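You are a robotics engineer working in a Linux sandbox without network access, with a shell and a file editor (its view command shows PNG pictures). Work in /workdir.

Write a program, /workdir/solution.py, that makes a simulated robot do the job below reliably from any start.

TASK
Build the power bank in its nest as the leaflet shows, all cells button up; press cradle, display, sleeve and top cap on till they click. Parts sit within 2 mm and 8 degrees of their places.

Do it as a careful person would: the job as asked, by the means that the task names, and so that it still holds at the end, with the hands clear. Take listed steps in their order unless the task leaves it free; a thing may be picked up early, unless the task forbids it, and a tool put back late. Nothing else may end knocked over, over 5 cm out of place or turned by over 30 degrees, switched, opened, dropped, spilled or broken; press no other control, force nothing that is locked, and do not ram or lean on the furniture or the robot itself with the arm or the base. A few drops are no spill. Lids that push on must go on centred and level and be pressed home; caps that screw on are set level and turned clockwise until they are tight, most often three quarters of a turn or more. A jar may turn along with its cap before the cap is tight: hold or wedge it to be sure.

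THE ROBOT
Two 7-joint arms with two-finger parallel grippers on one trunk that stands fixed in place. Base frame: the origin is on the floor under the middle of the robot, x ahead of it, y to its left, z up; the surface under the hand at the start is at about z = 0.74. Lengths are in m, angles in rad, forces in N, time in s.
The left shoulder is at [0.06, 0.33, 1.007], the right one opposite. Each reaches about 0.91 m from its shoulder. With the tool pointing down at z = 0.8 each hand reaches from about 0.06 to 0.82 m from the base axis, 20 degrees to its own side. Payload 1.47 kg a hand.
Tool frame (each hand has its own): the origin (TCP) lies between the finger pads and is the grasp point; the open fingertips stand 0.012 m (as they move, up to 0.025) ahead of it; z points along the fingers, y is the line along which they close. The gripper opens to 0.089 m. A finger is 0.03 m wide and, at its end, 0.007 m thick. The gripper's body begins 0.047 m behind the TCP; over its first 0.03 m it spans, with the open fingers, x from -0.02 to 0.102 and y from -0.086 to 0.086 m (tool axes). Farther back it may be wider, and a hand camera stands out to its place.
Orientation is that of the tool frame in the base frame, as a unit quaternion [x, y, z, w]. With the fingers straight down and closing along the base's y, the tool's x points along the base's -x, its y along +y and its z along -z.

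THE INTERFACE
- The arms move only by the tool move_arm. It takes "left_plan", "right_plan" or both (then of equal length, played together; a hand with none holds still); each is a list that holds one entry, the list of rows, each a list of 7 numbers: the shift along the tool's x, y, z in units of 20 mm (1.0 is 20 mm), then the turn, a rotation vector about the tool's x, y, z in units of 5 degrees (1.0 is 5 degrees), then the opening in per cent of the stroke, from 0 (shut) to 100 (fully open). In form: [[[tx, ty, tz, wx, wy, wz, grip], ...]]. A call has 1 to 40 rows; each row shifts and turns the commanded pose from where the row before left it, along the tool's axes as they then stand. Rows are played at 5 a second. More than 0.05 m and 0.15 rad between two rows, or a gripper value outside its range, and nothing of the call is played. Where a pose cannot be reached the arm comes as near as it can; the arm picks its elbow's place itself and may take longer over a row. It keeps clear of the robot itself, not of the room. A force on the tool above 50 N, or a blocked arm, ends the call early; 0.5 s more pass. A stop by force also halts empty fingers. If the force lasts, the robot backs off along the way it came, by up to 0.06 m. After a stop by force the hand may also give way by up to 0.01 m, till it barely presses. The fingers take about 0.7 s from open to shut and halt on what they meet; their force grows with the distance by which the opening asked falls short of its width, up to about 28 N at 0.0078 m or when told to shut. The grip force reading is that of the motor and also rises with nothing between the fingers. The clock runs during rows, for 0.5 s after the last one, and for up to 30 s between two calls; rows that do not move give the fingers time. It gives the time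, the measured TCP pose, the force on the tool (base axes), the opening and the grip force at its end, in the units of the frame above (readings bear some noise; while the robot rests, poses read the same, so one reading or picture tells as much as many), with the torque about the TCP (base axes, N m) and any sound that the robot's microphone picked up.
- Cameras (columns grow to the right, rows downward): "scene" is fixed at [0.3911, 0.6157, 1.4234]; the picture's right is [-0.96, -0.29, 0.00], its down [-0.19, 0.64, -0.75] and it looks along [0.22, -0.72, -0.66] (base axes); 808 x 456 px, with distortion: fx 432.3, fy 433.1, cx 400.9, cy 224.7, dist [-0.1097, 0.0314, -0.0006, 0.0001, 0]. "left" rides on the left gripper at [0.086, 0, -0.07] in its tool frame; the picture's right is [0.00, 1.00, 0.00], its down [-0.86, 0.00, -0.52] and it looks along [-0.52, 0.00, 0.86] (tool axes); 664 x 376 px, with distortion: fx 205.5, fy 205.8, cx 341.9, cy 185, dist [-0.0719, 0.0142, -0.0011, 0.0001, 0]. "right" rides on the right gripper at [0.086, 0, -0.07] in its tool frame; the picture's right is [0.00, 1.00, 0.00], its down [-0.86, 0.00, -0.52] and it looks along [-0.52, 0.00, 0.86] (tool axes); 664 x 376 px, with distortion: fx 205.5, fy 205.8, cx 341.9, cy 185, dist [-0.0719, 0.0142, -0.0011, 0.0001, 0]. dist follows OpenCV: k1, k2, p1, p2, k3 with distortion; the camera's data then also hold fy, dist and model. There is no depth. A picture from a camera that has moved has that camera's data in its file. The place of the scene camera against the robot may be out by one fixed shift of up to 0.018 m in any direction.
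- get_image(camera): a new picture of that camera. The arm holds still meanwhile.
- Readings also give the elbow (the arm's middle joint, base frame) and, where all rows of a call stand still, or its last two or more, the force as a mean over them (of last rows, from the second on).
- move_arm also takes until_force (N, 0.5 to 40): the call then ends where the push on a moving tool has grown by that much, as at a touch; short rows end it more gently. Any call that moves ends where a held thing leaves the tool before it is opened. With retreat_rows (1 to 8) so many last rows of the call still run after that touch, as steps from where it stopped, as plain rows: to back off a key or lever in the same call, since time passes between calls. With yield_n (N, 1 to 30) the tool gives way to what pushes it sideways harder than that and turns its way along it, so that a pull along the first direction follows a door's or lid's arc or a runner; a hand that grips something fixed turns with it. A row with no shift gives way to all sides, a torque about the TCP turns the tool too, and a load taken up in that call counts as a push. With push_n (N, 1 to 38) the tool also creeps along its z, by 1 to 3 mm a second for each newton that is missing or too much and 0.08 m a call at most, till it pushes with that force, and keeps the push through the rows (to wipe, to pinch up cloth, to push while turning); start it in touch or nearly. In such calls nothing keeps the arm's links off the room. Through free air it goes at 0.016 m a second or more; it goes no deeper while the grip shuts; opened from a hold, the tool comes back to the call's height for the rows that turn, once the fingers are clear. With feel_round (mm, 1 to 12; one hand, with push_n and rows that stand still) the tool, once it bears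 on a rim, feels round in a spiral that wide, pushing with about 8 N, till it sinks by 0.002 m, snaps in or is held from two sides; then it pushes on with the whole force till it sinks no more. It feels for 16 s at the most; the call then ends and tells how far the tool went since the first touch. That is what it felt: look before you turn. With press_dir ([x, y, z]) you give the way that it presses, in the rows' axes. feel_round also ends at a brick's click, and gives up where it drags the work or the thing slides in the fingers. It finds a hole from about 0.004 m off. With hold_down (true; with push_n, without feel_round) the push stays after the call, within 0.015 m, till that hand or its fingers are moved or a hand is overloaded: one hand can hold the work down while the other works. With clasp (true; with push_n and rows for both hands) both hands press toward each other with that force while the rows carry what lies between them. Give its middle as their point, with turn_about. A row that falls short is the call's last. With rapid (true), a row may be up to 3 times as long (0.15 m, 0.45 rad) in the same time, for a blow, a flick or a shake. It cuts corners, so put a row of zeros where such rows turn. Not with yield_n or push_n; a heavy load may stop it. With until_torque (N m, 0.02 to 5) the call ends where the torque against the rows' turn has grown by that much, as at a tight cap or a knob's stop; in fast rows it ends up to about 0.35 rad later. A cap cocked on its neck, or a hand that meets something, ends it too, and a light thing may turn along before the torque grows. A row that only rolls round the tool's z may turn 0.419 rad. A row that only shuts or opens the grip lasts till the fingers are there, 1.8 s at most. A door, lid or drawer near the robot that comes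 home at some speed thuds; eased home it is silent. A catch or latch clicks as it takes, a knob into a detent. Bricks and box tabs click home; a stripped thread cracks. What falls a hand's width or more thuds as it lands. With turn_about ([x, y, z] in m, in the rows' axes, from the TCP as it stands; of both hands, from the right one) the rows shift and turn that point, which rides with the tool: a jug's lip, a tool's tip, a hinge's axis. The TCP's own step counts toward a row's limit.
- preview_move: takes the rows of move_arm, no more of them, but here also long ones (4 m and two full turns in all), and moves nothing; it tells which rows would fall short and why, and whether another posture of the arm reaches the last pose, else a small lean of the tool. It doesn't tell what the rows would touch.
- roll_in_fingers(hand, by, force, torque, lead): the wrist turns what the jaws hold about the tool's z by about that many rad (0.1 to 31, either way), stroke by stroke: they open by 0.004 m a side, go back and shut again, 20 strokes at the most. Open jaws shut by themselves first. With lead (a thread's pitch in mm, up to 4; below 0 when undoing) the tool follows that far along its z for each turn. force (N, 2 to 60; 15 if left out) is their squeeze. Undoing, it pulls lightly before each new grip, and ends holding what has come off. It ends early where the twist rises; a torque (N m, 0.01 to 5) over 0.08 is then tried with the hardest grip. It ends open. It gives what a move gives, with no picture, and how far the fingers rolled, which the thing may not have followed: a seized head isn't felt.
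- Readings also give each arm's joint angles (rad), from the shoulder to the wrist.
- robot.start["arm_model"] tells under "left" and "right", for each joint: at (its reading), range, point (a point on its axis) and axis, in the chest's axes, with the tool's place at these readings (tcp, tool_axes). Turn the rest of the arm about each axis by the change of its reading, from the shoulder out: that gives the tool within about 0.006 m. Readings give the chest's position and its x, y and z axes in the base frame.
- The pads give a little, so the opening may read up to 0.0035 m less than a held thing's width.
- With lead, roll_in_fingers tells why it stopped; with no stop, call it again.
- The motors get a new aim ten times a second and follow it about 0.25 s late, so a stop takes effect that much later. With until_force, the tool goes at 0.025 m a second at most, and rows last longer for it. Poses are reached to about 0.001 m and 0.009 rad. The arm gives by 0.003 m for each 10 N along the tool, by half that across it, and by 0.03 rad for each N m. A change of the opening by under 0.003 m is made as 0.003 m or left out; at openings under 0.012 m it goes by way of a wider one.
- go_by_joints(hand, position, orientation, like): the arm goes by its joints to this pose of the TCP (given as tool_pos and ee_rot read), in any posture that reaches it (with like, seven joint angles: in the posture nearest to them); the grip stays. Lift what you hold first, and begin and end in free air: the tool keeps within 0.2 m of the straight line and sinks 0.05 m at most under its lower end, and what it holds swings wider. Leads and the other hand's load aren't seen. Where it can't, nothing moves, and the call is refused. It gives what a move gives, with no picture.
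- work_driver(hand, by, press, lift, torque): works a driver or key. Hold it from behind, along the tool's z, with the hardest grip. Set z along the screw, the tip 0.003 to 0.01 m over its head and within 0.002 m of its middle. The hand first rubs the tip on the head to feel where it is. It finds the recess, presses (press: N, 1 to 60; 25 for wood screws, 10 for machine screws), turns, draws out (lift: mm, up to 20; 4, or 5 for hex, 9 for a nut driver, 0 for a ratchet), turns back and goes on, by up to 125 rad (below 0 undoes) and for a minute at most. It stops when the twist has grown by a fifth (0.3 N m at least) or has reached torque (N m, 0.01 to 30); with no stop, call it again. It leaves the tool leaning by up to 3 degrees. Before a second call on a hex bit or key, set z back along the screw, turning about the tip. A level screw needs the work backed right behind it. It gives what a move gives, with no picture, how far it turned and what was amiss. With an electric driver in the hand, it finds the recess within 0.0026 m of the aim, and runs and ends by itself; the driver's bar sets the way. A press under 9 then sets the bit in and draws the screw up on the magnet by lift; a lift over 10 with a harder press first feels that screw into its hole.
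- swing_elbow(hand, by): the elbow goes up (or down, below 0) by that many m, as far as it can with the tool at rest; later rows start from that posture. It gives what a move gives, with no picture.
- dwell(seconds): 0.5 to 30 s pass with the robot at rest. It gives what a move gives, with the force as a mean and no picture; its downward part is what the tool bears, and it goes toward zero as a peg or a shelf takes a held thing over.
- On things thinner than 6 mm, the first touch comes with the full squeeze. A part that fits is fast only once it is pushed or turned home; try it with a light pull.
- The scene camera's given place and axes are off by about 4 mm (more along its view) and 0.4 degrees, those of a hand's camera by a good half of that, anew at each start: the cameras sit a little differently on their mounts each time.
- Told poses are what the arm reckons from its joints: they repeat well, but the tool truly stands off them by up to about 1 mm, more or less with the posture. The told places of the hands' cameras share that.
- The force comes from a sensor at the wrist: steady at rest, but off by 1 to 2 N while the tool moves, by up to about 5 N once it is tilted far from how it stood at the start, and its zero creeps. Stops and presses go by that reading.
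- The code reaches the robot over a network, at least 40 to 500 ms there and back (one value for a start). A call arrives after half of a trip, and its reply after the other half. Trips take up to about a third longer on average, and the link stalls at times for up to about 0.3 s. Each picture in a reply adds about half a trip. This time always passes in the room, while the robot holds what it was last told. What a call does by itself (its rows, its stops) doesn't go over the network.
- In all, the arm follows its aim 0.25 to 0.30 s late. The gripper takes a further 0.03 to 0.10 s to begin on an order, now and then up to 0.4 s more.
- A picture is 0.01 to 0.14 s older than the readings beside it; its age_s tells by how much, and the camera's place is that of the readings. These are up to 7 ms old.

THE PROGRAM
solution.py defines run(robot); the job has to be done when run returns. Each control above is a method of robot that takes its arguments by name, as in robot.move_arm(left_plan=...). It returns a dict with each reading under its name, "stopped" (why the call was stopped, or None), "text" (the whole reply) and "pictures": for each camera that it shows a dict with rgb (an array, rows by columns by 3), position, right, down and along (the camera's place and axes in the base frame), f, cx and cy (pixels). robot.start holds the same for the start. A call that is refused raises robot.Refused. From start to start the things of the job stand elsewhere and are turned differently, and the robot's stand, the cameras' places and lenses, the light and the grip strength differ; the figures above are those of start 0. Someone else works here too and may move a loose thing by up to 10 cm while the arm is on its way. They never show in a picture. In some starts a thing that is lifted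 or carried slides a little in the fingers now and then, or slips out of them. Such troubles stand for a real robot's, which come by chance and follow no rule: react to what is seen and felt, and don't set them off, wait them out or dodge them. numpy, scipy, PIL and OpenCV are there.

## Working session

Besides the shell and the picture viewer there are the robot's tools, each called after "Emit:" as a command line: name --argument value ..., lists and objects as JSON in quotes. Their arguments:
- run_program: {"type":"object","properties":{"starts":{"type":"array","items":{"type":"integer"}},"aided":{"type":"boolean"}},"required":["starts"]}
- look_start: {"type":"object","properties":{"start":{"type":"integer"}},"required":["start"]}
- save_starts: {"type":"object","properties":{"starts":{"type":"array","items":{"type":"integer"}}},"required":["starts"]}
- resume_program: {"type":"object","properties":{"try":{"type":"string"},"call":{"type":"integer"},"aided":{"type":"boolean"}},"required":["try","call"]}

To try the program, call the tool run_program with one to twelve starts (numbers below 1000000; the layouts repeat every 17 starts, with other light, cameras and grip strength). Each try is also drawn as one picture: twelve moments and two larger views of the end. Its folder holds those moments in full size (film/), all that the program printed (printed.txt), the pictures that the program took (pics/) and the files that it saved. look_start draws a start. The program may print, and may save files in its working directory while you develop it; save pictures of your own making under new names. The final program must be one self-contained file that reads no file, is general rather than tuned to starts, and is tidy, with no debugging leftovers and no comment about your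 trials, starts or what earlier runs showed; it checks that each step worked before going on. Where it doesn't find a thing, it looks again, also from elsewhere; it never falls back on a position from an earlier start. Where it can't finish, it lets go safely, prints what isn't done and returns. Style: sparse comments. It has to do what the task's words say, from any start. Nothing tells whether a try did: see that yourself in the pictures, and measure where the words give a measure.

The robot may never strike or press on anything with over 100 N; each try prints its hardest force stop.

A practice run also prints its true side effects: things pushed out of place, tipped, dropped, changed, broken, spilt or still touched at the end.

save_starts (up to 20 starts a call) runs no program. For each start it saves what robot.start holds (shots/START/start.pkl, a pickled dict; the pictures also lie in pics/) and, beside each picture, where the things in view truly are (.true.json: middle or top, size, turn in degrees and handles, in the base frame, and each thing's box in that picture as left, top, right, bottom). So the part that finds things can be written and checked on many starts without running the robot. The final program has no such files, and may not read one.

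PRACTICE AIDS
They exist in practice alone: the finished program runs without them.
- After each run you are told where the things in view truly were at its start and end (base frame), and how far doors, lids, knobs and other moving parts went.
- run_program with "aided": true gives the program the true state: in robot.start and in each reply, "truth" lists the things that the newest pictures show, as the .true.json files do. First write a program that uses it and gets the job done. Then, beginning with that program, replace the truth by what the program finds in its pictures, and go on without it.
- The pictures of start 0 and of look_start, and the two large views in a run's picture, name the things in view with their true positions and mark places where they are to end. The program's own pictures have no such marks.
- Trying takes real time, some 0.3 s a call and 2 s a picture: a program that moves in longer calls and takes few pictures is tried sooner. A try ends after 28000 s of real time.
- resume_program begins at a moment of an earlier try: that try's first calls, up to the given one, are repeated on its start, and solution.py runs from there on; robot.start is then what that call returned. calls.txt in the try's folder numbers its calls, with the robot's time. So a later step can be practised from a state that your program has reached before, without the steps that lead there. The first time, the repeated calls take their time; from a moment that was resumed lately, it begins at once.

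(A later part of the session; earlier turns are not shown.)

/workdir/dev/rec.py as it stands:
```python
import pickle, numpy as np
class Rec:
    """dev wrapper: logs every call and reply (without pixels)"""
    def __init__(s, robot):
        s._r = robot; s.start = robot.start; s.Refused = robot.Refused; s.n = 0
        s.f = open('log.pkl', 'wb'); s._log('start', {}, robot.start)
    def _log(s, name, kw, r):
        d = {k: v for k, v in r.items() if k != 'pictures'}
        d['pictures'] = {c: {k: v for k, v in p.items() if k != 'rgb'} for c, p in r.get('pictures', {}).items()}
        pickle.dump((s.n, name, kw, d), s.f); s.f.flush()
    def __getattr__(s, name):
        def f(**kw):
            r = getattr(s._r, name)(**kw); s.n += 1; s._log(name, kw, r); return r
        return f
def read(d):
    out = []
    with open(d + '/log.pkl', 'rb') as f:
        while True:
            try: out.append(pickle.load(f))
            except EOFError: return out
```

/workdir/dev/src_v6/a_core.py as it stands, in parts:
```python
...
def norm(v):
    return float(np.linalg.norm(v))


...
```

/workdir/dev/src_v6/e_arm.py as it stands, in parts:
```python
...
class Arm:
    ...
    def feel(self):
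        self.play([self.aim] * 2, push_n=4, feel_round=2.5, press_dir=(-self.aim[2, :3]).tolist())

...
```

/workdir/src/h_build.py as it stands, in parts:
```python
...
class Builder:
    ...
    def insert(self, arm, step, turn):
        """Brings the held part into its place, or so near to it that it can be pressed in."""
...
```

```bash
cd /workdir; cat src/f_find.py
```

```text
# ---------------------------------------------------------------- finding things

GRID = 2 * MM
AREA = np.dstack(np.meshgrid(np.arange(0.2, 0.88, GRID), np.arange(-0.56, 0.56, GRID)))
RAYS = np.dstack([*np.meshgrid(np.arange(-450, 450), np.arange(-250, 250)), np.full((500, 900), 200)]) / 800


def ramp(value, zero, one):
    return np.clip((value - zero) / (one - zero), 0, 1)


def tones(colours):
    """How much each pixel looks like the named materials; the colours are balanced on the green mat."""
    total = colours.clip(0).sum(-1) + 0.03
    r, g, b = np.moveaxis((colours.clip(0) + 0.01) / total[..., None], -1, 0)
    glow, grey = np.log(total), ramp(np.maximum(np.maximum(r, g), b), 0.48, 0.41)
    return dict(mat=ramp(g, 0.45, 0.5), teal=ramp((b - r) / g, 0.34, 0.42) * ramp(g - b, 0.05, 0.12),
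                red=ramp(r - g, 0.2, 0.4) * ramp(b, 0.27, 0.22), warm=ramp(r - b, 0.08, 0.2) * ramp(g - b, 0.02, 0.07),
                pink=ramp(r - g, 0.08, 0.16) * ramp(b - g, -0.02, 0.02), blue=ramp(b, 0.42, 0.5), grey=grey,
                pale=grey * ramp(glow, 0.6, 1.2), dark=grey * ramp(glow, 0.6, 0.1),
                black=ramp(g, 0.5, 0.44) * ramp(glow, -0.8, -1.4), dim=ramp(glow, -0.4, -0.8), glow=glow, green=4 * g)


class Thing:
    def __init__(self, kind, T):
        self.kind, self.T, self.lost, self.stuck, self.score = kind, T, False, 0, 0.0

    @property
    def middle(self):
        return apply(self.T, self.kind.shape.middle)

    @property
    def top(self):
        return np.r_[self.middle[:2], apply(self.T, self.kind.shape.corners)[:, 2].max()]

    def turn_over(self):
        self.T = self.kind.turned(self.T, spin('y', 180))

    def take_after(self, poses):
        """A thing that looks the same on its head is taken to have kept the end up that it had in the first pose."""
        if self.kind in (CRADLE, BUTTON, SLEEVE) and self.T[:3, 2] @ (UP / 2 + sum(T[:3, 2] for T in poses[:1])) < 0:
            self.turn_over()


@functools.cache
def dots(kind):
    """Points spread over a kind's faces."""
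    points = []
    for a, b, c, d in kind.shape.quads:
        u, v = (np.linspace(0, 1, min(int(norm(side) / (1.5 * MM)) + 2, 90)) for side in (b - a, d - a))
        u, v = u[:, None, None], v[:, None]
        points.append(((1 - v) * (a + u * (b - a)) + v * (d + u * (c - d))).reshape(-1, 3))
    points = np.concatenate(points)
    points = points[np.argsort(-np.abs(points - kind.shape.middle).sum(1))]
    return points[np.unique(np.round(points / (3.5 * MM)), axis=0, return_index=True)[1]]


def dots_of(things):
    return np.concatenate([np.zeros((0, 3))] + [apply(thing.T, dots(thing.kind)) for thing in things])


def quads_of(things):
    return np.concatenate([np.zeros((0, 4, 3))] + [apply(thing.T, thing.kind.shape.quads) for thing in things])


def merged(things, T):
    """The things as one shape at T."""
    return Shape([(corners, thing.kind.name + shade) for thing in things for corners, (_, shade)
                  in zip(apply(inv(T) @ thing.T, thing.kind.shape.quads) / MM, thing.kind.shape.faces)])


def balanced(picture):
    light = blur(picture.light, 0.7)
    green = (light[..., 1] > 2 * light[..., 0]) & (light[..., 1] > 1.3 * light[..., 2])
    if green.mean() > 0.04:
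        return light * np.float32([0.137, 0.55, 0.31]) / np.median(light[green], 0)
    return light * 0.8 / np.median(light[:len(light) // 2], (0, 1))


class View:
    """What a picture shows apart from the hand and the things that are known already."""

    def __init__(self, picture, known):
        self.picture, self.colours = picture, balanced(picture)
        self.near = self.draw(np.concatenate([picture.hand, quads_of(known)]))

    def draw(self, quads):
        near = rasterize(apply(inv(self.picture.frame), quads), 200, 450, 250, 900, 500)[1]
        return cv2.dilate(near.astype(np.float32), np.ones((5, 5)))

    def locate(self, rays):
        """Where points of the camera's frame lie among the RAYS, and how well they are seen."""
        depth = np.maximum(rays[..., 2], 1e-3)
        spots = (rays[..., :2] / depth[..., None] * 200 + (450, 250)).astype(np.float32)
        free = cv2.remap(self.near, spots, None, cv2.INTER_NEAREST) * (depth + 3 * MM) < 1
        return spots, (free * (0.25 ** 2 / np.einsum('...i,...i', rays, rays)) ** 3).astype(np.float32)

    def at(self, points):
        """Tones at these points, and how well they are seen."""
        rays = apply(inv(self.picture.frame), points)
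        colours, inside = self.picture.sample(rays, self.colours)
        return tones(colours), inside * self.locate(rays)[1]


def nearest(views, thing):
    """The pictures that show a thing best."""
    worth = [view.at(apply(thing.T, thing.kind.shape.corners)[None])[1].mean() for view in views]
    return [views[i].picture for i in np.argsort(worth)[::-1][:3] if worth[i] > 0.05 * max(worth)]


class Traces:
    """Where the views have a kind's colour and differ from the first pictures: from -1 for no to 1 for yes."""

    def __init__(self, bench, kind, views):
        def without(things, others):
            return [t for t in things if not any(o.kind is t.kind and norm(o.middle - t.middle) < 5 * MM for o in others)]

        self.bench, self.kind, self.maps = bench, kind, {}
        gone, come = quads_of(without(bench.at_first, bench.things)), quads_of(without(bench.things, bench.at_first))
        mat = np.array([flat(*(bench.mat + [[0.005], [-0.005]]).T.flat, bench.table + MAT, '')[0][0]])
        for view, earlier in itertools.product(views, bench.first_pictures):
            step = inv(earlier.frame) @ view.picture.frame
            if norm(offsets(step)) < 8:
                now, inside = view.picture.sample(RAYS, view.colours)
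                then, tone = earlier.sample(apply(step, RAYS), balanced(earlier))[0], tones(now)
                ratio = np.log((now.clip(0) + 0.03) / (then.clip(0) + 0.03))
                shadow = blur(ratio.mean(2, keepdims=True).clip(-1, 0), 3)
                change = np.linalg.norm(np.where(view.near[..., None], 2 * (ratio - shadow), ratio) @ VIVID, axis=2)
                bared = 0.4 + 0.6 * (view.draw(mat) > 0) * (view.near == 0)
                unknown = grow(view.draw(gone) > 0, 3) | (earlier is view.picture)
                change = np.where(view.draw(come), 0.45, np.where(unknown, bared, ramp(change, 0.3, 0.7)))
                colour = tone[kind.tone] + tone['grey'] * (kind.tone in ('pale', 'dark')) + tone['dim'] * (kind is SLEEVE)
                self.maps[view] = (inside * (2 * change * np.minimum(colour, 1) - 1)).astype(np.float32)
        face = np.array([(1, a, b) for a in (-0.75, -0.25, 0.25, 0.75) for b in (-0.75, -0.25, 0.25, 0.75)])
        box = np.concatenate([np.roll(side * face, axis, 1) for axis in range(3) for side in (-1, 1)])
        self.box, self.patches = box * kind.size / 2, np.trunc(box) * kind.size.prod() / kind.size / 32

    def cover(self, middles, turns):
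        """How much of the outlines of the kind's box at these poses lies on traces, and how much beside them."""
        points = (middles[:, None] + self.box @ turns.transpose(0, 2, 1)).astype(np.float32)
        yes = no = np.full(len(middles), 1e-9)
        for view in sorted(self.maps, key=lambda view: norm(view.picture.frame[:3, 3] - middles[0]))[:4]:
            spots, weight = view.locate(apply(inv(view.picture.frame), points))
            weight = weight ** 0.25
            area = np.abs(unit(middles[0] - view.picture.frame[:3, 3]) @ turns @ self.patches.T)
            seen = area * weight * cv2.remap(self.maps[view], spots, None, cv2.INTER_LINEAR)
            yes, no = yes + seen.clip(0).sum(1), no - seen.clip(None, 0).sum(1)
        return yes, no

    def seeds(self):
        size, slices = self.kind.size, []
        heights = self.bench.ground(AREA[::2, ::2]) + size.min() / 2 + np.reshape((0, 0.02, 0.05, 0.085), (4, 1, 1))
        for z in heights:
            trace, total = 0, 0.3
            for view, image in self.maps.items():
                spots, weight = view.locate(apply(inv(view.picture.frame), np.dstack([AREA[::2, ::2], z])))
                seen = cv2.remap(image, spots, None, cv2.INTER_LINEAR)
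                trace, total = trace + weight ** 0.25 * seen.clip(0), total + weight ** 0.25 * np.abs(seen)
            share = (trace / total) ** 2
            slices.append(blur(share, np.median(size) / 6 / GRID) - 0.9 * blur(share, size.max() / 3 / GRID))
        for spot in peaks(np.max(slices, 0).clip(0) ** 0.5, 5, 0.3 * size.max() + 0.004):
            yield np.r_[AREA[::2, ::2][spot], heights[(np.argmax(slices, 0)[spot], *spot)]]

    def guesses(self):
        """Breeds poses that cover the traces, one brood for each side that may be up."""
        random, size = np.random.default_rng(0), self.kind.size
        known = dots_of(self.bench.things + self.bench.stands)
        for seed in self.seeds() if self.maps else ():
            floor, broods = self.bench.ground(seed[:2], margin=-0.03), []
            perch = known[np.linalg.norm(known[:, :2] - seed[:2], axis=1) < size.max() / 2, 2].max(initial=floor + 2 * MM)
            for rest in (UPRIGHT, ON_SIDE, ON_END)[:3 if self.kind.period else 2]:
                turns = Rotation.from_rotvec(np.outer(random.uniform(0, 7, 1200), UP)).as_matrix() @ rest[0][:3, :3]
                middles = seed + random.normal(0, size.max() / 6, (1200, 3)) * (1, 1, 0.5)
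                for spread in (1, 1, 1, 0.7, 0.7, 0.5, 0.5, 0.3, 0):
                    depth = np.abs(turns[:, 2]) @ size / 2
                    middles[:, 2] = np.clip(middles[:, 2] - depth, floor - 2 * MM, perch) + depth
                    yes, no = self.cover(middles, turns)
                    worth = yes * (1 - 0.1 * np.arccos(np.abs(turns[:, 2]).max(1) - 1e-9)) - 0.6 * no
                    best = np.repeat(np.argsort(-worth)[:50], 12)
                    noise = random.normal(0, spread, (600, 6)) * (np.arange(600) % 12 > 0)[:, None]
                    middles = middles[best] + noise[:, :3] * size.max() / 25
                    turns = Rotation.from_rotvec(0.13 * noise[:, 3:]).as_matrix() @ turns[best]
                broods.append((worth.max(), pose(middles[0], turns[0])))
            yield [T @ flip @ pose(-self.kind.shape.middle) for worth, T in broods for flip in UPRIGHT + HALF_TURNS
                   if all(worth >= other - 0.4 * abs(other) for other, _ in broods)]

    def share(self, T):
        yes, no = self.cover(apply(T, [self.kind.shape.middle]), T[None, :3, :3])
        return yes[0] / (yes[0] + no[0])


def slice_through(views, z):
    """Tones and edge directions on a surface of height z, averaged over the views."""
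    sums, total = {}, 0.003
    for view in views:
        seen, weight = view.at(np.dstack([AREA, np.broadcast_to(z, AREA.shape[:2])]))
        weight = cv2.erode(weight, np.ones((3, 3)))
        slopes = [cv2.Sobel(seen[name], -1, 1, 0) + 1j * cv2.Sobel(seen[name], -1, 0, 1) for name in ('glow', 'green')]
        edge = sum(s * s for s in slopes) / (sum(np.abs(s) ** 2 for s in slopes) + 0.1)
        for name, value in dict(seen, cos=edge.real, sin=edge.imag).items():
            sums[name] = sums.get(name, 0) + value * weight
        total = total + weight
    return {name: (value / total).astype(np.float32) for name, value in sums.items()}


def peaks(score, count, spacing):
    score = score.copy()
    for _ in range(count):
        row, column = np.unravel_index(score.argmax(), score.shape)
        if score[row, column] < 0.15:
            return
        yield row, column
        cv2.circle(score, (int(column), int(row)), int(spacing / GRID), 0, -1)


def outline_scores(layers, kind, size):
    """For each spot, how well an oblong of that size and the kind's tone suits, and at which turn."""
    n = int(norm(size[:2]) / 2 / GRID) + 5
    spots = (np.arange(-n, n + 1) + 1j * np.arange(-n, n + 1)[:, None]) * GRID
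    best, turn = np.zeros(layers['glow'].shape, np.float32), np.zeros(layers['glow'].shape)
    padded = [fft.next_fast_len(side + 2 * n, True) for side in best.shape]
    spectra = {name: fft.rfft2(layers.get(name, layers[kind.tone]), padded) for name in ('tone', 'cos', 'sin')}

    def mean(weights, **factors):
        product = sum(spectra[name] * fft.rfft2((factor * weights / weights.sum()).astype(np.float32), padded)
                      for name, factor in factors.items())
        return fft.irfft2(product, padded)[n:n + best.shape[0], n:n + best.shape[1]]

    for yaw in np.arange(0, 180, 5 if n > 15 else 15):
        local, facing = spots * np.exp(-1j * np.radians(yaw)), np.exp(2j * np.radians(yaw))
        x, y = np.abs(local.real) - size[0] / 2, np.abs(local.imag) - size[1] / 2
        out = np.maximum(x, y)
        inside, outside = mean(out < -GRID / 2, tone=1), mean((out > GRID) & (out < 4 * GRID), tone=1)
        edges = np.minimum(*(mean(np.exp(-(out / GRID) ** 2) * (s * x > s * y), cos=s * facing.real, sin=s * facing.imag)
                             for s in (-1, 1)))
        score = np.minimum(inside / kind.share, 1) ** 2 * (edges + 0.5 * (inside - outside))
        turn[score > best] = yaw
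        best = np.maximum(best, score)
    return best, turn


class Bench:
    """The table with its mat, the leaflet and everything that has been found on it."""

    def __init__(self, pictures):
        self.table, self.things, self.stands, self.decoys, self.failed = 0.74, [], [], [], []
        self.first_pictures, self.at_first = pictures, []
        views = [View(picture, []) for picture in pictures]
        green = slice_through(views, self.table + MAT)['mat'] > 0.5
        outlines, _ = cv2.findContours(cv2.morphologyEx(green.astype(np.uint8), cv2.MORPH_CLOSE, np.ones((5, 5))),
                                       cv2.RETR_EXTERNAL, cv2.CHAIN_APPROX_NONE)
        rim = AREA[0, 0] + max(outlines, key=cv2.contourArea)[:, 0] * GRID
        middle = (rim.min(0) + rim.max(0)) / 2
        self.mat = np.array([[self.commonest(rim[side * (rim[:, i] - middle[i]) > 0, i]) for i in (0, 1)] for side in (-1, 1)])
        self.leaflet = self.find_leaflet(slice_through(views, self.table))

    @staticmethod
    def commonest(values):
        return values[np.argmax((np.abs(values - values[:, None]) < GRID / 2).sum(1))]

    def find_leaflet(self, layers):
        """The leaflet's foot is the long step from dull to bright behind the mat."""
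        glow, green = layers['glow'], layers['mat']
        step = (np.roll(glow, -1, 1) - np.roll(glow, 1, 1)).clip(-0.4, 0.4) * (1 - np.roll(green, 2, 1))
        step[np.abs(AREA[..., 0] - self.mat[1, 0] - 0.03) > 0.05] = 0
        best = (-1, None)
        for yaw in np.arange(-10, 10.1, 0.5):
            line = np.zeros((211, 41), np.float32)
            line[np.arange(211), np.round(20 - (np.arange(211) - 105) * np.tan(np.radians(yaw))).astype(int)] = 1
            score = cv2.filter2D(step, -1, line, borderType=cv2.BORDER_CONSTANT)
            if score.max() > best[0]:
                best = score.max(), shift(*AREA.reshape(-1, 2)[score.argmax()], self.table) @ spin('z', yaw)
        return Thing(LEAFLET, best[1])

    def ground(self, xy, soft=1e-6, margin=0.0):
        inside = np.minimum(xy - self.mat[0], self.mat[1] - xy).min(-1) + margin
        return self.table + MAT * ramp(inside, -soft, soft)

    def grounded(self, kind, T):
        """T made level and put on the ground, or on a stand."""
        middle = apply(T, kind.shape.middle)
        level = levelled(pose(middle, T[:3, :3]), 60) @ pose(-kind.shape.middle)
        gap = apply(level, kind.shape.corners)[:, 2].min() - self.ground(middle[:2])
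        near = not self.stands or any(norm((stand.middle - middle)[:2]) < 0.03 for stand in self.stands)
        return raised(level, STAND * (kind in STANDS and near and gap > STAND / 2) - gap)

    def settled(self, kind, T):
        level = self.grounded(kind, T)
        change = offsets(inv(T) @ level)
        return level if norm(change[:3]) < 3.7 and norm(change[3:]) < 2.5 else T

    def lies_flat(self, kind, T):
        even = np.ptp(self.ground(apply(T, kind.shape.corners)[:, :2], 2 * MM)) == 0
        return even and norm(offsets(inv(T) @ self.grounded(kind, T))) < 0.8

    def unrest(self, kind, T):
        """How unlikely it is that a thing lies like this: sunk into something, or with nothing to bear it."""
        points, middle = apply(T, dots(kind)), apply(T, kind.shape.middle)
        gaps = points[:, 2] - self.ground(points[:, :2], 3 * MM)
        others = dots_of(self.around(middle))
        touching = cKDTree(others).query(points, distance_upper_bound=4.5 * MM)[0] < 1
        core = (kind.size / 2 - 2.6 * MM) * (1 if kind.period else (0.75, 0.75, 1)) * (kind in (CELL, DISPLAY, BUTTON))
        pierced = (np.abs(apply(inv(T), others) - kind.shape.middle) < core).all(1).any()
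        feet = (points - middle)[(gaps < 3 * MM) | touching, :2]
        overhang = -(feet @ np.transpose(circle(0, 0, 1))).max(0, initial=-1).min()
        return ramp(-gaps.min(), 2 * MM, 6 * MM) + ramp(overhang, 0, 6 * MM) + 2 * pierced

    def novelty(self, thing, pictures):
        """The share of the edges round a thing that it explains and the other things do not."""
        others = [other for other in self.around(thing.middle) if other is not thing]
        shapes, left = (merged(others + [thing], thing.T), merged(others, thing.T)), np.ones(2)
        for picture in pictures:
            window = Window(picture, thing.kind.shape, thing.T)
            window.valid &= grow(window.draw(quads_of([thing]), 1)[1] > window.draw(quads_of(others), 1)[1], 4)
            both, bare = (window.compare(shape, thing.T) or dict(left=0, whole=0) for shape in shapes)
            left += both['left'], bare['left'] + both['whole'] - bare['whole']
        return 1 - left[0] / left[1]

    def ceiling(self, carried):
        """The height above which the way is free."""
        tops = [thing.top[2] for thing in self.things if thing is not carried and not thing.lost]
        return max(tops + [self.table + MAT + CELL.size[2]]) + 0.02

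    def has_room_for(self, tool):
        """Whether the hand keeps to the table's width."""
        return np.abs(gripper_corners(tool, STROKE / 2)[:, 1] - self.mat[:, 1].mean()).max() < 0.52

    def all(self, kind):
        return [thing for thing in self.things if thing.kind is kind]

    def around(self, point):
        return [other for other in self.things + self.stands if norm(other.middle - point) < 0.18] + [self.leaflet]

    def missing(self):
        return [kind for kind in KINDS if len(self.all(kind)) < kind.count]

    def outline_guesses(self, kind, rests, views):
        size = np.abs(rests[0][:3, :3]) @ kind.size
        ground = self.ground(AREA, max(size[:2]) / 2)
        layers = slice_through(views, ground + (kind.level if rests is UPRIGHT else size[2]))
        score, turn = outline_scores(layers, kind, size)
        turns = (0, 90) if kind is SLEEVE and rests is not UPRIGHT else (0, 180) if kind.period == 360 else (0,)
        for spot in peaks(score, 5, min(size[:2]) / 2 + 0.008):
            middle = shift(*AREA[spot], ground[spot] + size[2] / 2)
            yield (score[spot] * (1 if rests is kind.rests[0] else 0.85),
                   [middle @ spin('z', turn[spot] + yaw) @ rest @ pose(-kind.shape.middle)
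                    for yaw in turns for rest in rests])

    def cell_guesses(self, views):
        """Teal spots near the ground, each with the rod through it that is teal in all views; then pale tops."""
        ground = self.ground(AREA, 0.005)
        score = blur(slice_through(views, ground + 0.012)['teal'] ** 2
                     + 0.5 * slice_through(views, ground + 0.04)['teal'] ** 2, 2.5)
        turns = np.array([spin('z', yaw) @ spin('y', tilt) for tilt in range(0, 91, 15)
                          for yaw in (range(0, 360, 15) if tilt else [0])])
        probes = [(x, y, z) for z in (-26, -13, 0, 13, 26) for x, y in circle(0, 0, 4.5, 4)]
        probes = np.array(probes + [(x, y, 32) for x, y in circle(0, 0, 4.5, 4)]) * MM
        shifts = np.array(list(itertools.product(range(-30, 31, 3), range(-30, 31, 3), [0]))) * MM
        axes = turns[:, :3, 2]
        for spot in peaks(score, 4, 0.014):
            foot = np.r_[AREA[spot], ground[spot]]
            middles = foot + shifts[:, None] + np.outer(0.0325 * axes[:, 2] + 0.009 * np.hypot(*axes[:, :2].T), UP)
            near = np.linalg.norm(np.cross(middles - foot - 0.012 * UP, axes), axis=2) < 0.007 + 0.007 * axes[:, 2] ** 50
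            middles, chosen = middles[near], turns[np.nonzero(near)[1]]
            seen = [view.at(middles[:, None] + probes @ chosen[:, :3, :3].transpose(0, 2, 1)) for view in views]
            teal, pale = (sum(tone[name] * w ** 0.3 for tone, w in seen) / (sum(w ** 0.3 for _, w in seen) + 0.1)
                          for name in ('teal', 'pale'))
            stance, teal = np.digitize(chosen[:, 2, 2], (0.01, 0.99)), teal[:, :-4].mean(1)
            worth = teal * (1 + 0.7 * pale[:, -4:].mean(1) * (stance == 2))
            best = [i for i in (np.argmax(worth * (stance == k)) for k in range(3)) if worth[i] > worth.max() - 0.2]
            yield teal.max(), [pose(middles[i]) @ chosen[i] @ flip @ pose(-CELL.shape.middle)
                               for i in best for flip in UPRIGHT + FLIPPED]
        tops = slice_through(views, ground + CELL.size[2])['pale']
        for spot in peaks(blur(tops, 1.5) - 1.5 * blur(tops, 6), 2, 0.014):
            yield 0.4, [shift(*AREA[spot], ground[spot])]

    def guesses(self, kind, views, rests):
        return self.cell_guesses(views) if kind is CELL else self.outline_guesses(kind, rests, views)

    def views(self, pictures):
        return [View(picture, self.things + self.stands + [self.leaflet]) for picture in pictures]

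    def examine(self, kind, poses, views, tumbled=False):
        """The best fit from these poses in the nearest views; a thing that has tumbled is tried in other ways too."""
        pictures = nearest(views, Thing(kind, poses[0]))
        zooms, cover = (0.5, 1.0) if kind.size.max() > 0.05 else (1.0,), quads_of(self.things)

        def attempt(T, pictures, zooms, rounds, free=tumbled):
            leeway = (5, 5, 5, 15, 15, 15) if free else (5, 5, 4, 8, 8, 8)
            if not free and self.lies_flat(kind, T):
                leeway = (5, 5, 5 if kind in STANDS and not self.stands else 0.3 if tumbled else 1, 0.5, 0.5, 8)
            match = fit(kind.shape, T, pictures, leeway, zooms, cover, rounds)
            match.score *= min(1, match.contrast / kind.contrast)
            if tumbled and rounds > 4:
                match.score = min(match.score, (match.score + 2 * self.novelty(Thing(kind, match.T), pictures)) / 2.5)
                match.score -= 0.02 * free + 0.15 * self.unrest(kind, match.T)
            return match

        def sift(poses):
            if len(poses) > 4:
                rough = sorted((attempt(T, pictures[:2], zooms[:1], 4) for T in poses), key=lambda match: -match.score)
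                poses = [match.T for match in rough[:3]]
            return [attempt(T, pictures, zooms, 8) for T in poses]

        best, random = Match(kind.shape, poses[0], []), np.random.default_rng(len(views))
        if not tumbled:
            return best_of(sift(poses))
        while True:
            matches = sift(poses)
            matches.append(attempt(self.grounded(kind, best_of(matches).T), pictures, zooms, 8, free=False))
            before, best = best, best_of([best, *matches])
            if best.score < before.score + 0.02:
                return best
            scatter = np.repeat([kind.size.max() / 40, 0.2], 3)
            turns = [twist(random.normal(0, scatter)) for _ in range(8)] + HALF_TURNS + ON_SIDE + ON_END
            poses = [kind.turned(best.T, turn) for turn in turns]

    def is_taken(self, thing):
        return any(norm(other.middle - thing.middle) < 0.008 for other in self.all(thing.kind))

    def confirm(self, thing, views):
        """Adds a thing if it is seen where it is thought to lie."""
        kind, pictures = thing.kind, nearest(views, thing)
        match = fit(kind.shape, thing.T, pictures, (2, 2, 1, 1, 1, 3), cover=quads_of(self.things))
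        seen = Thing(kind, match.T)
        log('  confirm', kind.name, round(float(match.score), 2), round(self.novelty(seen, pictures), 2), offsets(inv(thing.T) @ match.T), quiet=True)
        if (match.score > kind.good - 0.08 and norm(seen.middle - thing.middle) < 4 * MM
                and self.novelty(seen, pictures) > kind.good / 2):
            self.things.append(thing)

    def search(self, kind, pictures):
        """Adds the things of this kind that lie as they usually do."""
        while kind in self.missing():
            views, best = self.views(pictures), (0, None)
            for hint, poses in self.guesses(kind, views, kind.rests[0]):
                if 0.9 * hint < best[0]:
                    continue
                match = self.examine(kind, poses, views)
                thing = Thing(kind, self.settled(kind, match.T))
                log('  found', kind.name, round(float(hint), 2), round(float(match.score), 2), thing.middle / MM, round(tilt_of(thing.T)), quiet=True)
                if match.score > kind.good and hint * match.score > best[0] and not self.is_taken(thing):
                    best = hint * match.score, thing
                    if kind.count > 1 and match.score > 0.55:
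                        break
            if not best[1]:
                return
            self.things.append(best[1])

    def likeliest(self, kind, pictures, hunches):
        """Where a missing thing of this kind seems to be, however it lies."""
        views, best = self.views(pictures), (0.1, None)
        traces = Traces(self, kind, views)
        guesses = [*traces.guesses(), *(poses for rests in kind.rests for _, poses in self.guesses(kind, views, rests))]
        guesses = [(max(map(traces.share, poses)), poses) for poses in guesses]
        guesses += [(max(traces.share(T), 0.7), [T]) for T in hunches if self.unrest(kind, T) < 1]
        for share, poses in sorted(guesses, key=lambda guess: -guess[0]):
            weight = min(1, 0.3 + share)
            if share < 0.25 or best[0] > weight * (kind.good + 0.2):
                break
            if best[1] and best[0] > kind.good and norm(Thing(kind, poses[0]).middle - best[1].middle) < 3 * MM:
                continue
            match = self.examine(kind, poses, views, tumbled=True)
            thing = Thing(kind, match.T)
            doubt = 0.2 * sum(d.kind is kind and norm(d.middle - thing.middle) < 0.012 for d in self.decoys)
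            log('  likely', kind.name, round(float(share), 2), round(float(match.score), 2), thing.middle / MM, round(tilt_of(thing.T)), len(poses), quiet=True)
            if weight * (match.score - doubt) > best[0] and not self.is_taken(thing):
                best = weight * (match.score - doubt), thing
        return best[1]
```

```bash
cd /workdir; cat dev/hdr.py dev/max7.py dev/lg.sh dev/sub.py dev/flake.py; cat src/a_core.py
```

```text
import sys, os, pickle, time, traceback
np.set_printoptions(precision=2, suppress=True, linewidth=250)
cv2.setNumThreads(1)
DEV = {}
class Rec:
    def __init__(s, robot):
        s._r = robot; s.start = robot.start; s.Refused = robot.Refused; s.n = 0; s.t = 0
        s.f = open('log.pkl', 'wb'); s._log('start', {}, robot.start)
    def _log(s, name, kw, r):
        d = {k: v for k, v in r.items() if k != 'pictures'}; s.t = r.get('t', s.t)
        d['pictures'] = {c: {k: v for k, v in p.items() if k != 'rgb'} for c, p in r.get('pictures', {}).items()}
        pickle.dump((s.n, name, kw, d), s.f); s.f.flush()
        for l in r.get('text', '').split('\n'):
            if 'heard' in l and name != 'start': log('   >>>', l)
    def __getattr__(s, name):
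        def f(**kw):
            try: r = getattr(s._r, name)(**kw)
            except s.Refused as e: log('   >>> REFUSED', name, e); raise
            s.n += 1; s._log(name, kw, r); return r
        return f
def log(*a, quiet=False):
    with open('quiet.txt' if quiet else 'dev.txt', 'a') as f: print('%4d %5.0f' % (DEV['r'].n, DEV['r'].t), *a, file=f)
    if a[0] == 'TROUBLE':
        DEV['troubles'] = DEV.get('troubles', 0) + 1
        if DEV['troubles'] >= DEV.get('max', 99): raise RuntimeError('enough')
def _save(b):
    ts = b.bench.things; d = lambda t: dict(vars(t), kind=t.kind.name)
    if not os.path.exists('first.pkl'): pickle.dump([dict(vars(p), light=np.round(255 * (p.light / 255) ** (1 / GAMMA)).astype(np.uint8)) for p in b.bench.first_pictures], open('first.pkl', 'wb'))
    pickle.dump(dict(call=DEV['r'].n, bench={k: v.T if k == 'leaflet' else [] if k == 'first_pictures' else [d(t) for t in v] if k in ('things', 'decoys', 'at_first') else [(next(q.name for q in STANDS if STANDS[q] is t.kind), t.T) for t in v] if k == 'stands' else v for k, v in vars(b.bench).items()}, stack=[ts.index(t) for t in b.stack],
        arms=[dict(bias=a.bias, mount=a.mount, aim=a.aim, jaws=a.jaws, chain=vars(a.chain)) for a in b.arms], parked=[a in b.parked for a in b.arms]), open('state%d.pkl' % DEV['r'].n, 'wb'))
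    log('== STEP', len(b.stack) - 1, STEPS[len(b.stack) - 1].kind.name, 'cpu', round(time.process_time()))
log.save = _save
log.trace = lambda: log(traceback.format_exc())
def restore(b, f):
    s = pickle.load(open(f, 'rb')); K = {k.name: k for k in (*KINDS, BASE)}
    def thing(d):
        t = Thing(K[d['kind']], d['T']); vars(t).update(dict(d, kind=t.kind)); return t
    b.bench = Bench.__new__(Bench); b.bench.failed = []; vars(b.bench).update(s['bench']); b.bench.leaflet = Thing(LEAFLET, b.bench.leaflet)
    b.bench.things, b.bench.decoys = [thing(d) for d in b.bench.things], [thing(d) for d in b.bench.decoys]
    b.bench.stands = [Thing(STANDS[K[x[0]]], x[1]) for x in b.bench.stands if isinstance(x, tuple)]
    folder = os.path.dirname(f); b.bench.first_pictures = []
    first = min((int(x[5:-4]), x) for x in os.listdir(folder) if x.startswith('state'))[1]
    b.bench.at_first = [thing(d) for d in s['bench'].get('at_first') or pickle.load(open(folder + '/' + first, 'rb'))['bench']['things']]
    for d in pickle.load(open(folder + '/first.pkl', 'rb')):
        p = Picture.__new__(Picture); vars(p).update(dict(d, light=255 * (d['light'].astype(np.float32) / 255) ** GAMMA)); b.bench.first_pictures.append(p)
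    b.stack = [b.bench.things[i] for i in s['stack']]; b.nest, = b.bench.all(NEST)
    for a, d, p in zip(b.arms, s['arms'], s['parked']):
        a.rebase(d['bias']); a.mount, a.aim, a.jaws = d['mount'], d['aim'], d['jaws']; vars(a.chain).update(d['chain'])
        if p: b.parked.add(a)
    DEV['r'].n = s['call']
_observe, _init, _run = Builder.observe, Builder.__init__, run
def observe(self, thing, pictures, *a, **k):
    m = _observe(self, thing, pictures, *a, **k); fr = sys._getframe(1)
    while fr.f_code.co_name.startswith('<'): fr = fr.f_back
    with open('obs.pkl', 'ab') as f: pickle.dump(dict(call=DEV['r'].n, kind=thing.kind.name, T0=thing.T, T=m.T, score=m.score, who=fr.f_code.co_name, mounts={a.hand: a.mount for a in self.arms}, others=[(t.kind.name, t.T) for t in self.bench.things if t is not thing]), f)
    return m
def init(self, robot):
    _init(self, robot)
    files = ['/workdir/runs/%s/state%s.pkl' % tuple(s.split(':')) for s in STATE]
    if STATE: restore(self, min(files, key=lambda f: sum(norm(a.T - d['aim']) for a, d in zip(self.arms, pickle.load(open(f, 'rb'))['arms']))))
Builder.observe, Builder.__init__ = observe, init
def run(robot):
    if 'arm_model' not in robot.start: robot.start['arm_model'] = pickle.load(open('/workdir/shots/0/start.pkl', 'rb'))['arm_model']
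    DEV['r'] = Rec.__new__(Rec); DEV['r'].__init__(robot)
    _run(DEV['r'])
    log('END cpu', round(time.process_time()))
DEV['max'] = 7
#!/bin/bash
# lg.sh run start
cat /workdir/runs/$(printf %03d $((10#$1)))_start$2/dev.txt | sed -E 's/^ *([0-9]+) +[0-9]+ /\1 /; s/the force on the tool changed by as much as was asked//; s/; the commanded pose[^[]*//; s/stopped in row//; s/\[ +/[/g; s/ +\]/]/g' | tr -s ' ' | cut -c1-${W:-150}
def sub(f,a,b,n=1):
    f='/workdir/'+f if '/' in f else __import__('glob').glob('/workdir/src/'+f+'_*.py')[0]
    s=open(f).read(); assert a in s,(f,a); open(f,'w').write(s.replace(a,b,n))
def between(f,a,b,new):
    f='/workdir/'+f if '/' in f else __import__('glob').glob('/workdir/src/'+f+'_*.py')[0]
    s=open(f).read(); i=s.index(a); j=s.index(b,i) if b else len(s); open(f,'w').write(s[:i]+new+s[j:])
import ast, sys, builtins, symtable
src = open(sys.argv[1]).read(); top = symtable.symtable(src, 'x', 'exec')
defined = {s.get_name() for s in top.get_symbols() if s.is_assigned() or s.is_imported() or s.is_namespace()}
used = set()
def walk(t):
    for s in t.get_symbols():
        if s.is_referenced() and (s.is_global() or t is top): used.add(s.get_name())
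        elif t is not top and t.get_type() == 'function' and s.is_local() and not s.is_referenced() and s.get_name() not in ('_', 'self') and not any(s.get_name() in [x.get_name() for x in c.get_symbols() if x.is_free()] for c in t.get_children()): print('unused local', t.get_name(), s.get_name())
    for c in t.get_children(): walk(c)
walk(top)
print('undefined', sorted(used - defined - set(dir(builtins)))); print('unused', sorted(defined - used))
tree = ast.parse(src); attrs = {n.attr for n in ast.walk(tree) if isinstance(n, ast.Attribute) and isinstance(n.ctx, ast.Load)}
print('unused methods', [f.name for c in tree.body if isinstance(c, ast.ClassDef) for f in c.body if isinstance(f, ast.FunctionDef) and f.name not in attrs and f.name[0] != '_'])
print('unused attrs', {n.attr for n in ast.walk(tree) if isinstance(n, ast.Attribute) and isinstance(n.ctx, ast.Store)} - attrs)
"""Builds the power bank in its nest: plate, cradle, cells, spacer, bars, board, display, button, sleeve, cap."""
import collections
import functools
import itertools
import re

import cv2
import numpy as np
from numpy.linalg import inv
from scipy import fft
from scipy.optimize import least_squares
from scipy.spatial import cKDTree
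from scipy.spatial.transform import Rotation

MM = 1e-3
UP = np.array([0.0, 0.0, 1.0])
UNITS = np.repeat([MM, np.pi / 180], 3)
STROKE = 0.0888
MAT, STAND = 0.006, 0.008


class Trouble(Exception):
    """A step did not work out."""


# ---------------------------------------------------------------- geometry

def unit(v):
    return np.asarray(v, float) / np.linalg.norm(v)


def norm(v):
    return float(np.linalg.norm(v))


def pose(p=(0, 0, 0), R=None):
    T = np.eye(4)
    T[:3, 3] = p
    if R is not None:
        T[:3, :3] = R
    return T


def shift(x=0.0, y=0.0, z=0.0):
    return pose((x, y, z))


def raised(T, height):
    return shift(z=height) @ T


def spin(axis, degrees):
    return pose(R=Rotation.from_euler(axis, degrees, degrees=True).as_matrix())


def twist(v):
    return pose(v[:3], Rotation.from_rotvec(v[3:]).as_matrix())


def apply(T, points):
    return np.asarray(points, float) @ T[:3, :3].T + T[:3, 3]


def rotvec(T):
    return Rotation.from_matrix(T[:3, :3]).as_rotvec()


def offsets(T):
    """A small displacement in mm and degrees."""
    return np.r_[T[:3, 3], rotvec(T)] / UNITS


def yaw_of(T):
    return np.degrees(np.arctan2(T[1, 0], T[0, 0]))


def tilt_of(T):
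    return np.degrees(np.arccos(np.clip(T[2, 2], -1, 1)))


def wrap(degrees, period=360.0):
    return (degrees + period / 2) % period - period / 2


def levelled(T, limit=2.5):
    """T with the axis that is within `limit` degrees of the vertical made vertical."""
    axis = T[:3, np.abs(T[2, :3]).argmax()]
    turn = np.cross(axis * np.sign(axis[2]), UP)
    turn = turn * np.arcsin(norm(turn)) / (norm(turn) + 1e-12)
    return pose(T[:3, 3], Rotation.from_rotvec(turn).as_matrix() @ T[:3, :3]) if norm(turn) < np.radians(limit) else T


def downward(p, yaw=0.0, pitch=0.0):
    """Tool pose with the fingers down; pitch swings them away from the camera's side."""
    return pose(p) @ spin('z', yaw) @ spin('y', 180 - pitch)


def tip_ahead(opening):
    """How far the fingertips stand ahead of the TCP."""
    return np.sqrt(0.055 ** 2 - (0.0355 - (STROKE - opening) / 2) ** 2) - 0.030
```

```bash
cd /workdir; W=140 dev/lg.sh 31 66 | tail -60; cat dev/calls.py
```

```text
584 push [570. 65.9 5.11] 0.1 [1.5 0.8 9.3] 0 
585 push [570.1 65.9 5.01] 0.2 [0.8 -0.3 14.3] 0 
586 push [570.2 65.9 5.01] 0.2 [-2.4 -1.4 19.9] 0 
587 push [570.2 65.9 4.91] 0.2 [-1. -0.3 24.] 0 
588 push [570.2 65.8 4.61] 0.3 [0.2 0.2 27.7] 0 
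589 push [570.1 65.8 4.11] 0.2 [0. 0. 31.1] 0 
590 push [570.1 65.8 4.11] 0.2 [0.3 0.5 36.2] 0 
591 push [570.1 65.8 4.01] 0.3 [-0.4 -0.1 40.9] 0 
594 REGRIP 46.8 [0.8 0.3 0.2]
595 == STEP 16 sleeve cpu 132
595 grasp right direct 1.1 [0.02 -0.42 -2.31] 0 47
595 grasp left direct 0.4 [-0. 0. 85.05] 0 47
599 in hand sleeve [0.64 0.62 0.62 0.59] [-0.54 -0.39 -0.24 0.32 0.45 0.07]
603 offered 0.72 [-0.54 -0.67 0.67 -0.34 0.87 0.29] [3. 3.2 1.7]
605 offered 0.68 [-0.21 -0.49 0.62 -0.1 -0.38 -0.46] [2.3 3.4 2.]
607 gripped 46.8 [-0.13 0.36 -0.19] [2.5 3.4 2.2]
607 taken True [2.5 3.4 2.2]
609 received 0.65 [-0.34 -0.3 -0.06 0.14 -0.01 -0.01]
616 in hand sleeve [0.63 0.59 0.59 0.58] [0.95 0.09 0.45 -0.16 2.8 0.21]
616 track spacer 0.47 [-0.18 0.52 0. -0.11] [0.14 1.03 -0.51]
618 in hand sleeve [0.66 0.64 0.64 0.61] [0.01 -0.06 0.03 -0.06 0.14 0.1]
619 lower [-0.13 -0.01 26.97] [-0.7 0.4 -0.9]
620 FEEL [-2.53 3.09 1.27] [-0.3 -1.3 3.7] 
621 push [567.67 67.9 3.87] 2.1 [0.5 -1.3 7.9] 0 
622 push [568.07 68. 3.57] 2.2 [0.2 -0.4 13.4] 0 
623 push [568.17 68. 3.27] 2.2 [-0.7 -0.1 17.6] 0 
624 push [568.27 68. 2.67] 2.2 [-0.1 -0.3 22.] 0 
631 == STEP 16 sleeve cpu 134
637 grasp left direct 0.9 [-0. 0. 85.05] 0 47
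641 sight sleeve 0.52 [2.21 0.32 3.12 1.01 -1.37 -0.16] [570.13 64.13 799.6] 1.7 2
643 last look 0.48 [-0.67 -0.13 -0.16 0.45 -0.99 0.48]
643 BOTH 0.51 [-0.47 0.67 -0.46 1.5 -1.21 -0.1]
645 NOT REACHED [-0.63 1.04 3.87] [-0.6 0.4 -0.1]
646 TROUBLE the sleeve was missed
681 HUNT sleeve True 0.46 [569.82 70.06 778.85] 100 [564.84 74.89 789.39] 6.4
681 == STEP 16 sleeve cpu 177
681 grasp right direct 2.6 [-0. 0. 85.05] 6 47
688 sight sleeve 0.45 [8.07 8.9 0.48 6.63 0.6 0.34] [568.84 66.3 789.37] 1.1 2
688 == STEP 16 sleeve cpu 181
693 push [570.4 65.3 5.71] 0.2 [-0.1 -0.4 5.5] 0 
694 push [570.4 65.4 5.71] 0.3 [-1.6 -1.4 11.1] 0 
695 push [570.4 65.5 5.61] 0.1 [0. -0.3 14.8] 0 
696 push [570.4 65.5 5.51] 0.1 [-1. -1.3 20.] 0 
697 >>> heard: snap
697 push [570.2 65.1 4.41] 0.2 [-0.9 -0.1 23.1] 1 
700 == STEP 17 top cap cpu 181
700 grasp right direct 2.1 [-0. 0. 29.05] 0 47
705 sight top cap 0.63 [-0.77 0.14 1.37 -0.41 0.77 -0.21] [459.38 -116.37 753.55] 0.9 2
707 last look 0.57 [-0.14 -0.14 -0.46 -0.13 0.82 0.05]
709 gripped 46.8 [0.15 0.34 -0.18] [1.2 0.6 0.2]
714 in hand top cap [0.57 0.54 0.58 0.55] SLID [-0.76 -0.02 1.14 -0.05 0.38 -0.15]
714 track spacer 0.44 [-0.59 -0.31 -0.04 -0.1] [-0.45 0.72 -0.6]
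716 in hand top cap [0.54 0.52 0.52 0.49] [0.99 -0.05 0.04 0.04 -0.87 -0.11]
717 lower [0. 0.79 2.2] [1.3 0.6 0.4]
718 push [570.2 66.3 5.] 0.6 [0.5 1.1 5.1] 0 
719 push [570.3 66.4 4.8] 0.3 [0.9 0.4 9.5] 0 
720 push [570.1 66.2 4.5] 0.8 [0.8 1.1 14.] 0 
721 >>> heard: snap
721 push [570.1 66.5 3.7] 0.3 [1.4 1.8 16.8] 1 
725 END cpu 184
import sys,glob,re; sys.path.insert(0,'/workdir/dev')
from rec import read
import numpy as np
np.set_printoptions(precision=3,suppress=True,linewidth=250)
d=glob.glob('/workdir/runs/'+sys.argv[1])[0]; L=read(d); a,b=int(sys.argv[2]),int(sys.argv[3])
for c,n,kw,r in L[1:]:
    if a<=c<=b:
        h=kw.get('hand') or kw.get('camera') or ('left' if 'left_plan' in kw else 'right')
        if n=='get_image': print(c,'pic',h); continue
        rows=np.array(kw[h+'_plan'][0]) if n=='move_arm' else None
        snd=[l for l in r['text'].split('\n') if not re.match(r'(t:|left_|right_|chest|(left|right) joints allow)',l)]
        print(c,r['t'],h[0],n[:4],'' if rows is None else '%dx %s g%.1f'%(len(rows),(rows[:,:3].sum(0)*20).round(2),rows[-1,6]*.888),{k:v for k,v in kw.items() if k in('until_force','push_n','feel_round','yield_n')} or '',(np.array(r[h+'_tool_pos'])*1e3).round(1),r[h+'_contact_force'],'w%.1f'%(r[h+'_opening']*1e3),np.degrees(r[h+'_joint angles']).round(1) if len(sys.argv)>4 else '',' | '.join(snd)[:int(__import__('os').environ.get('W',110))])
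```

```bash
cd /workdir; W=200 python3 dev/calls.py 031_start66 619 647
```

```text
619 934.7 l move 31x [ 4.69  0.2  86.84] g37.8 {'until_force': 3} [570.4  64.7 868.6] [-0.7, 0.4, -0.9] w46.8  stopped in row 22 (left hand): the force on the tool changed by as much as was asked; the commanded pose now lies on the row's line, as far along as the tool got
620 954.7 l move 2x [0. 0. 0.] g37.8 {'push_n': 4, 'feel_round': 2.5} [568.   67.8 842.9] [-0.3, -1.3, 3.7] w46.8  the left tool went since the first touch: [-0.0024, 0.0024, 0.0002]
621 955.5 l move 1x [-0.24  1.16  3.98] g37.8  [568.   67.5 842.5] [0.5, -1.3, 7.9] w46.8  
622 956.4 l move 1x [-0.23  0.95  3.99] g37.8  [568.4  67.6 842.2] [0.2, -0.4, 13.4] w46.8  
623 957.1 l move 1x [-0.45  1.01  4.  ] g37.8  [568.5  67.6 841.9] [-0.7, -0.1, 17.6] w46.8  
624 957.9 l move 1x [-0.52  1.22  4.  ] g37.8  [568.6  67.6 841.3] [-0.1, -0.3, 22.0] w46.8  
625 958.9 l move 2x [  1.63  -4.85 -14.4 ] g37.8  [568.7  67.6 842.3] [-0.4, -0.9, 5.3] w46.8  
626 961.7 l move 5x [ -0.5   -0.44 -47.06] g50.8  [567.   67.5 886.1] [-0.9, 0.4, -0.4] w50.8  
627 963.5 l move 5x [ 1.8  -3.03  0.64] g58.0  [570.   64.8 885.5] [-0.9, 0.3, -0.3] w58.0  
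628 967.7 l move 18x [ 0.   0.  87.8] g58.0 {'until_force': 5} [569.6  65.6 796.7] [-0.4, 0.4, -0.2] w57.7  
629 968.9 l move 2x [0. 0. 0.] g38.0  [570.   65.8 797.2] [-0.7, 0.0, 0.3] w48.7  
630 971.3 l move 7x [  0.   0. -41.] g54.0  [570.1  65.6 838.4] [-0.5, 0.7, -0.4] w54.2  
631 972.9 l move 5x [  0.   0. -85.] g54.0  [570.5  65.4 922.8] [-0.6, 0.4, -0.4] w54.2  
632 974.5 l move 5x [-61.67   0.    30.3 ] g54.0  [571.3 126.5 893.1] [-0.9, 0.4, -0.1] w54.2  
633 976.5 l move 7x [61.67  0.    7.91] g58.0  [570.4  66.1 885.2] [-0.6, 0.5, -0.4] w58.3  
634 980.7 l move 18x [ 0.   0.  87.8] g58.0 {'until_force': 5} [569.6  65.5 796.5] [-0.7, 0.4, -0.2] w58.3  
635 982.1 l move 2x [0. 0. 0.] g38.0  [569.6  65.7 796.6] [-0.4, 0.5, -0.2] w49.3  
636 984.2 l move 7x [  0.   0. -41.] g54.0  [570.1  66.1 837.8] [-0.7, 0.4, -0.5] w53.6  
637 985.8 l move 5x [  0.   0. -85.] g54.0  [569.8  65.2 922. ] [-0.7, 0.5, -0.5] w53.6  
638 988.1 l move 7x [-63.17  -0.01  38.2 ] g57.8  [570.1 127.7 884.6] [-0.4, 0.0, -0.5] w57.7  
639 pic left
640 989.8 l move 5x [63.17  0.    0.  ] g57.8  [570.2  64.8 884.4] [-0.7, 0.6, -0.3] w57.7  
641 pic left
642 991.7 l move 3x [ 2.21 -0.32 18.44] g57.8  [570.5  63.2 865.7] [-0.7, 0.4, -0.4] w57.7  
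643 pic left
644 992.9 l move 1x [-2.87  2.29 -2.29] g57.8  [567.9  65.9 868. ] [-0.9, 0.7, -0.2] w57.7  
645 994.9 l move 7x [ 0.  0. 28.] g57.8 {'until_force': 5} [568.7  65.6 839.7] [-0.6, 0.4, -0.1] w57.7  
646 996.2 l move 3x [  0.   0. -28.] g57.8  [568.5  66.5 868.5] [-0.7, 0.5, -0.2] w57.7  
647 997.2 l move 1x [  0.35  -0.44 -16.65] g57.8  [568.2  66.2 884.4] [-0.5, 0.6, -0.6] w57.7  
```

```bash
cd /workdir; cat > dev/lag.py <<'E'
import sys,glob,re; sys.path.insert(0,'/workdir/dev')
from rec import read
import numpy as np
from scipy.spatial.transform import Rotation as R
np.set_printoptions(precision=2,suppress=True,linewidth=250)
out=[]; feel=[]
for d in sorted(glob.glob('/workdir/runs/031_*'))+sorted(glob.glob('/workdir/runs/02[0-9]_*')):
    try: L=read(d)
    except Exception as e: continue
    aim={'left':None,'right':None}; mode={}
    for c,n,kw,r in L[1:]:
        if n=='get_image': continue
        h=kw.get('hand') or ('left' if 'left_plan' in kw else 'right')
        T=np.eye(4); T[:3,3]=r[h+'_tool_pos']; T[:3,:3]=R.from_quat(r[h+'_ee_rot']).as_matrix()
        if n=='go_by_joints':
            A=np.eye(4); A[:3,3]=kw['position']; A[:3,:3]=R.from_quat(kw['orientation']).as_matrix(); aim[h]=A; mode[h]=0; continue
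        if n!='move_arm': continue
        if 'push_n' in kw: aim[h]=T; mode[h]=(r[h+'_contact_force'],(r['stopped'] or '')[:60],d[-12:],c); continue
        if r['stopped'] or aim[h] is None: aim[h]=None; continue
        for row in kw[h+'_plan'][0]:
            S=np.eye(4); S[:3,3]=np.array(row[:3])*.02; S[:3,:3]=R.from_rotvec(np.radians(5)*np.array(row[3:6])).as_matrix(); aim[h]=aim[h]@S
        if np.linalg.norm(r[h+'_contact_force'])<2:
            lag=(T[:3,3]-aim[h][:3,3])*1e3
            if mode[h]==0: out.append(np.r_[lag,np.linalg.norm(lag)])
            elif mode[h]: feel.append((lag,mode[h])); mode[h]=None
out=np.array(out); print(len(out),np.percentile(out[:,3],[50,90,99,99.9,100]))
for f in feel[:40]: print(*f)
E
python3 dev/lag.py
```

```text
Traceback (most recent call last):
  File "/workdir/dev/lag.py", line 14, in <module>
    T=np.eye(4); T[:3,3]=r[h+'_tool_pos']; T[:3,:3]=R.from_quat(r[h+'_ee_rot']).as_matrix()
                         ~^^^^^^^^^^^^^^^
KeyError: 'left_tool_pos'
```

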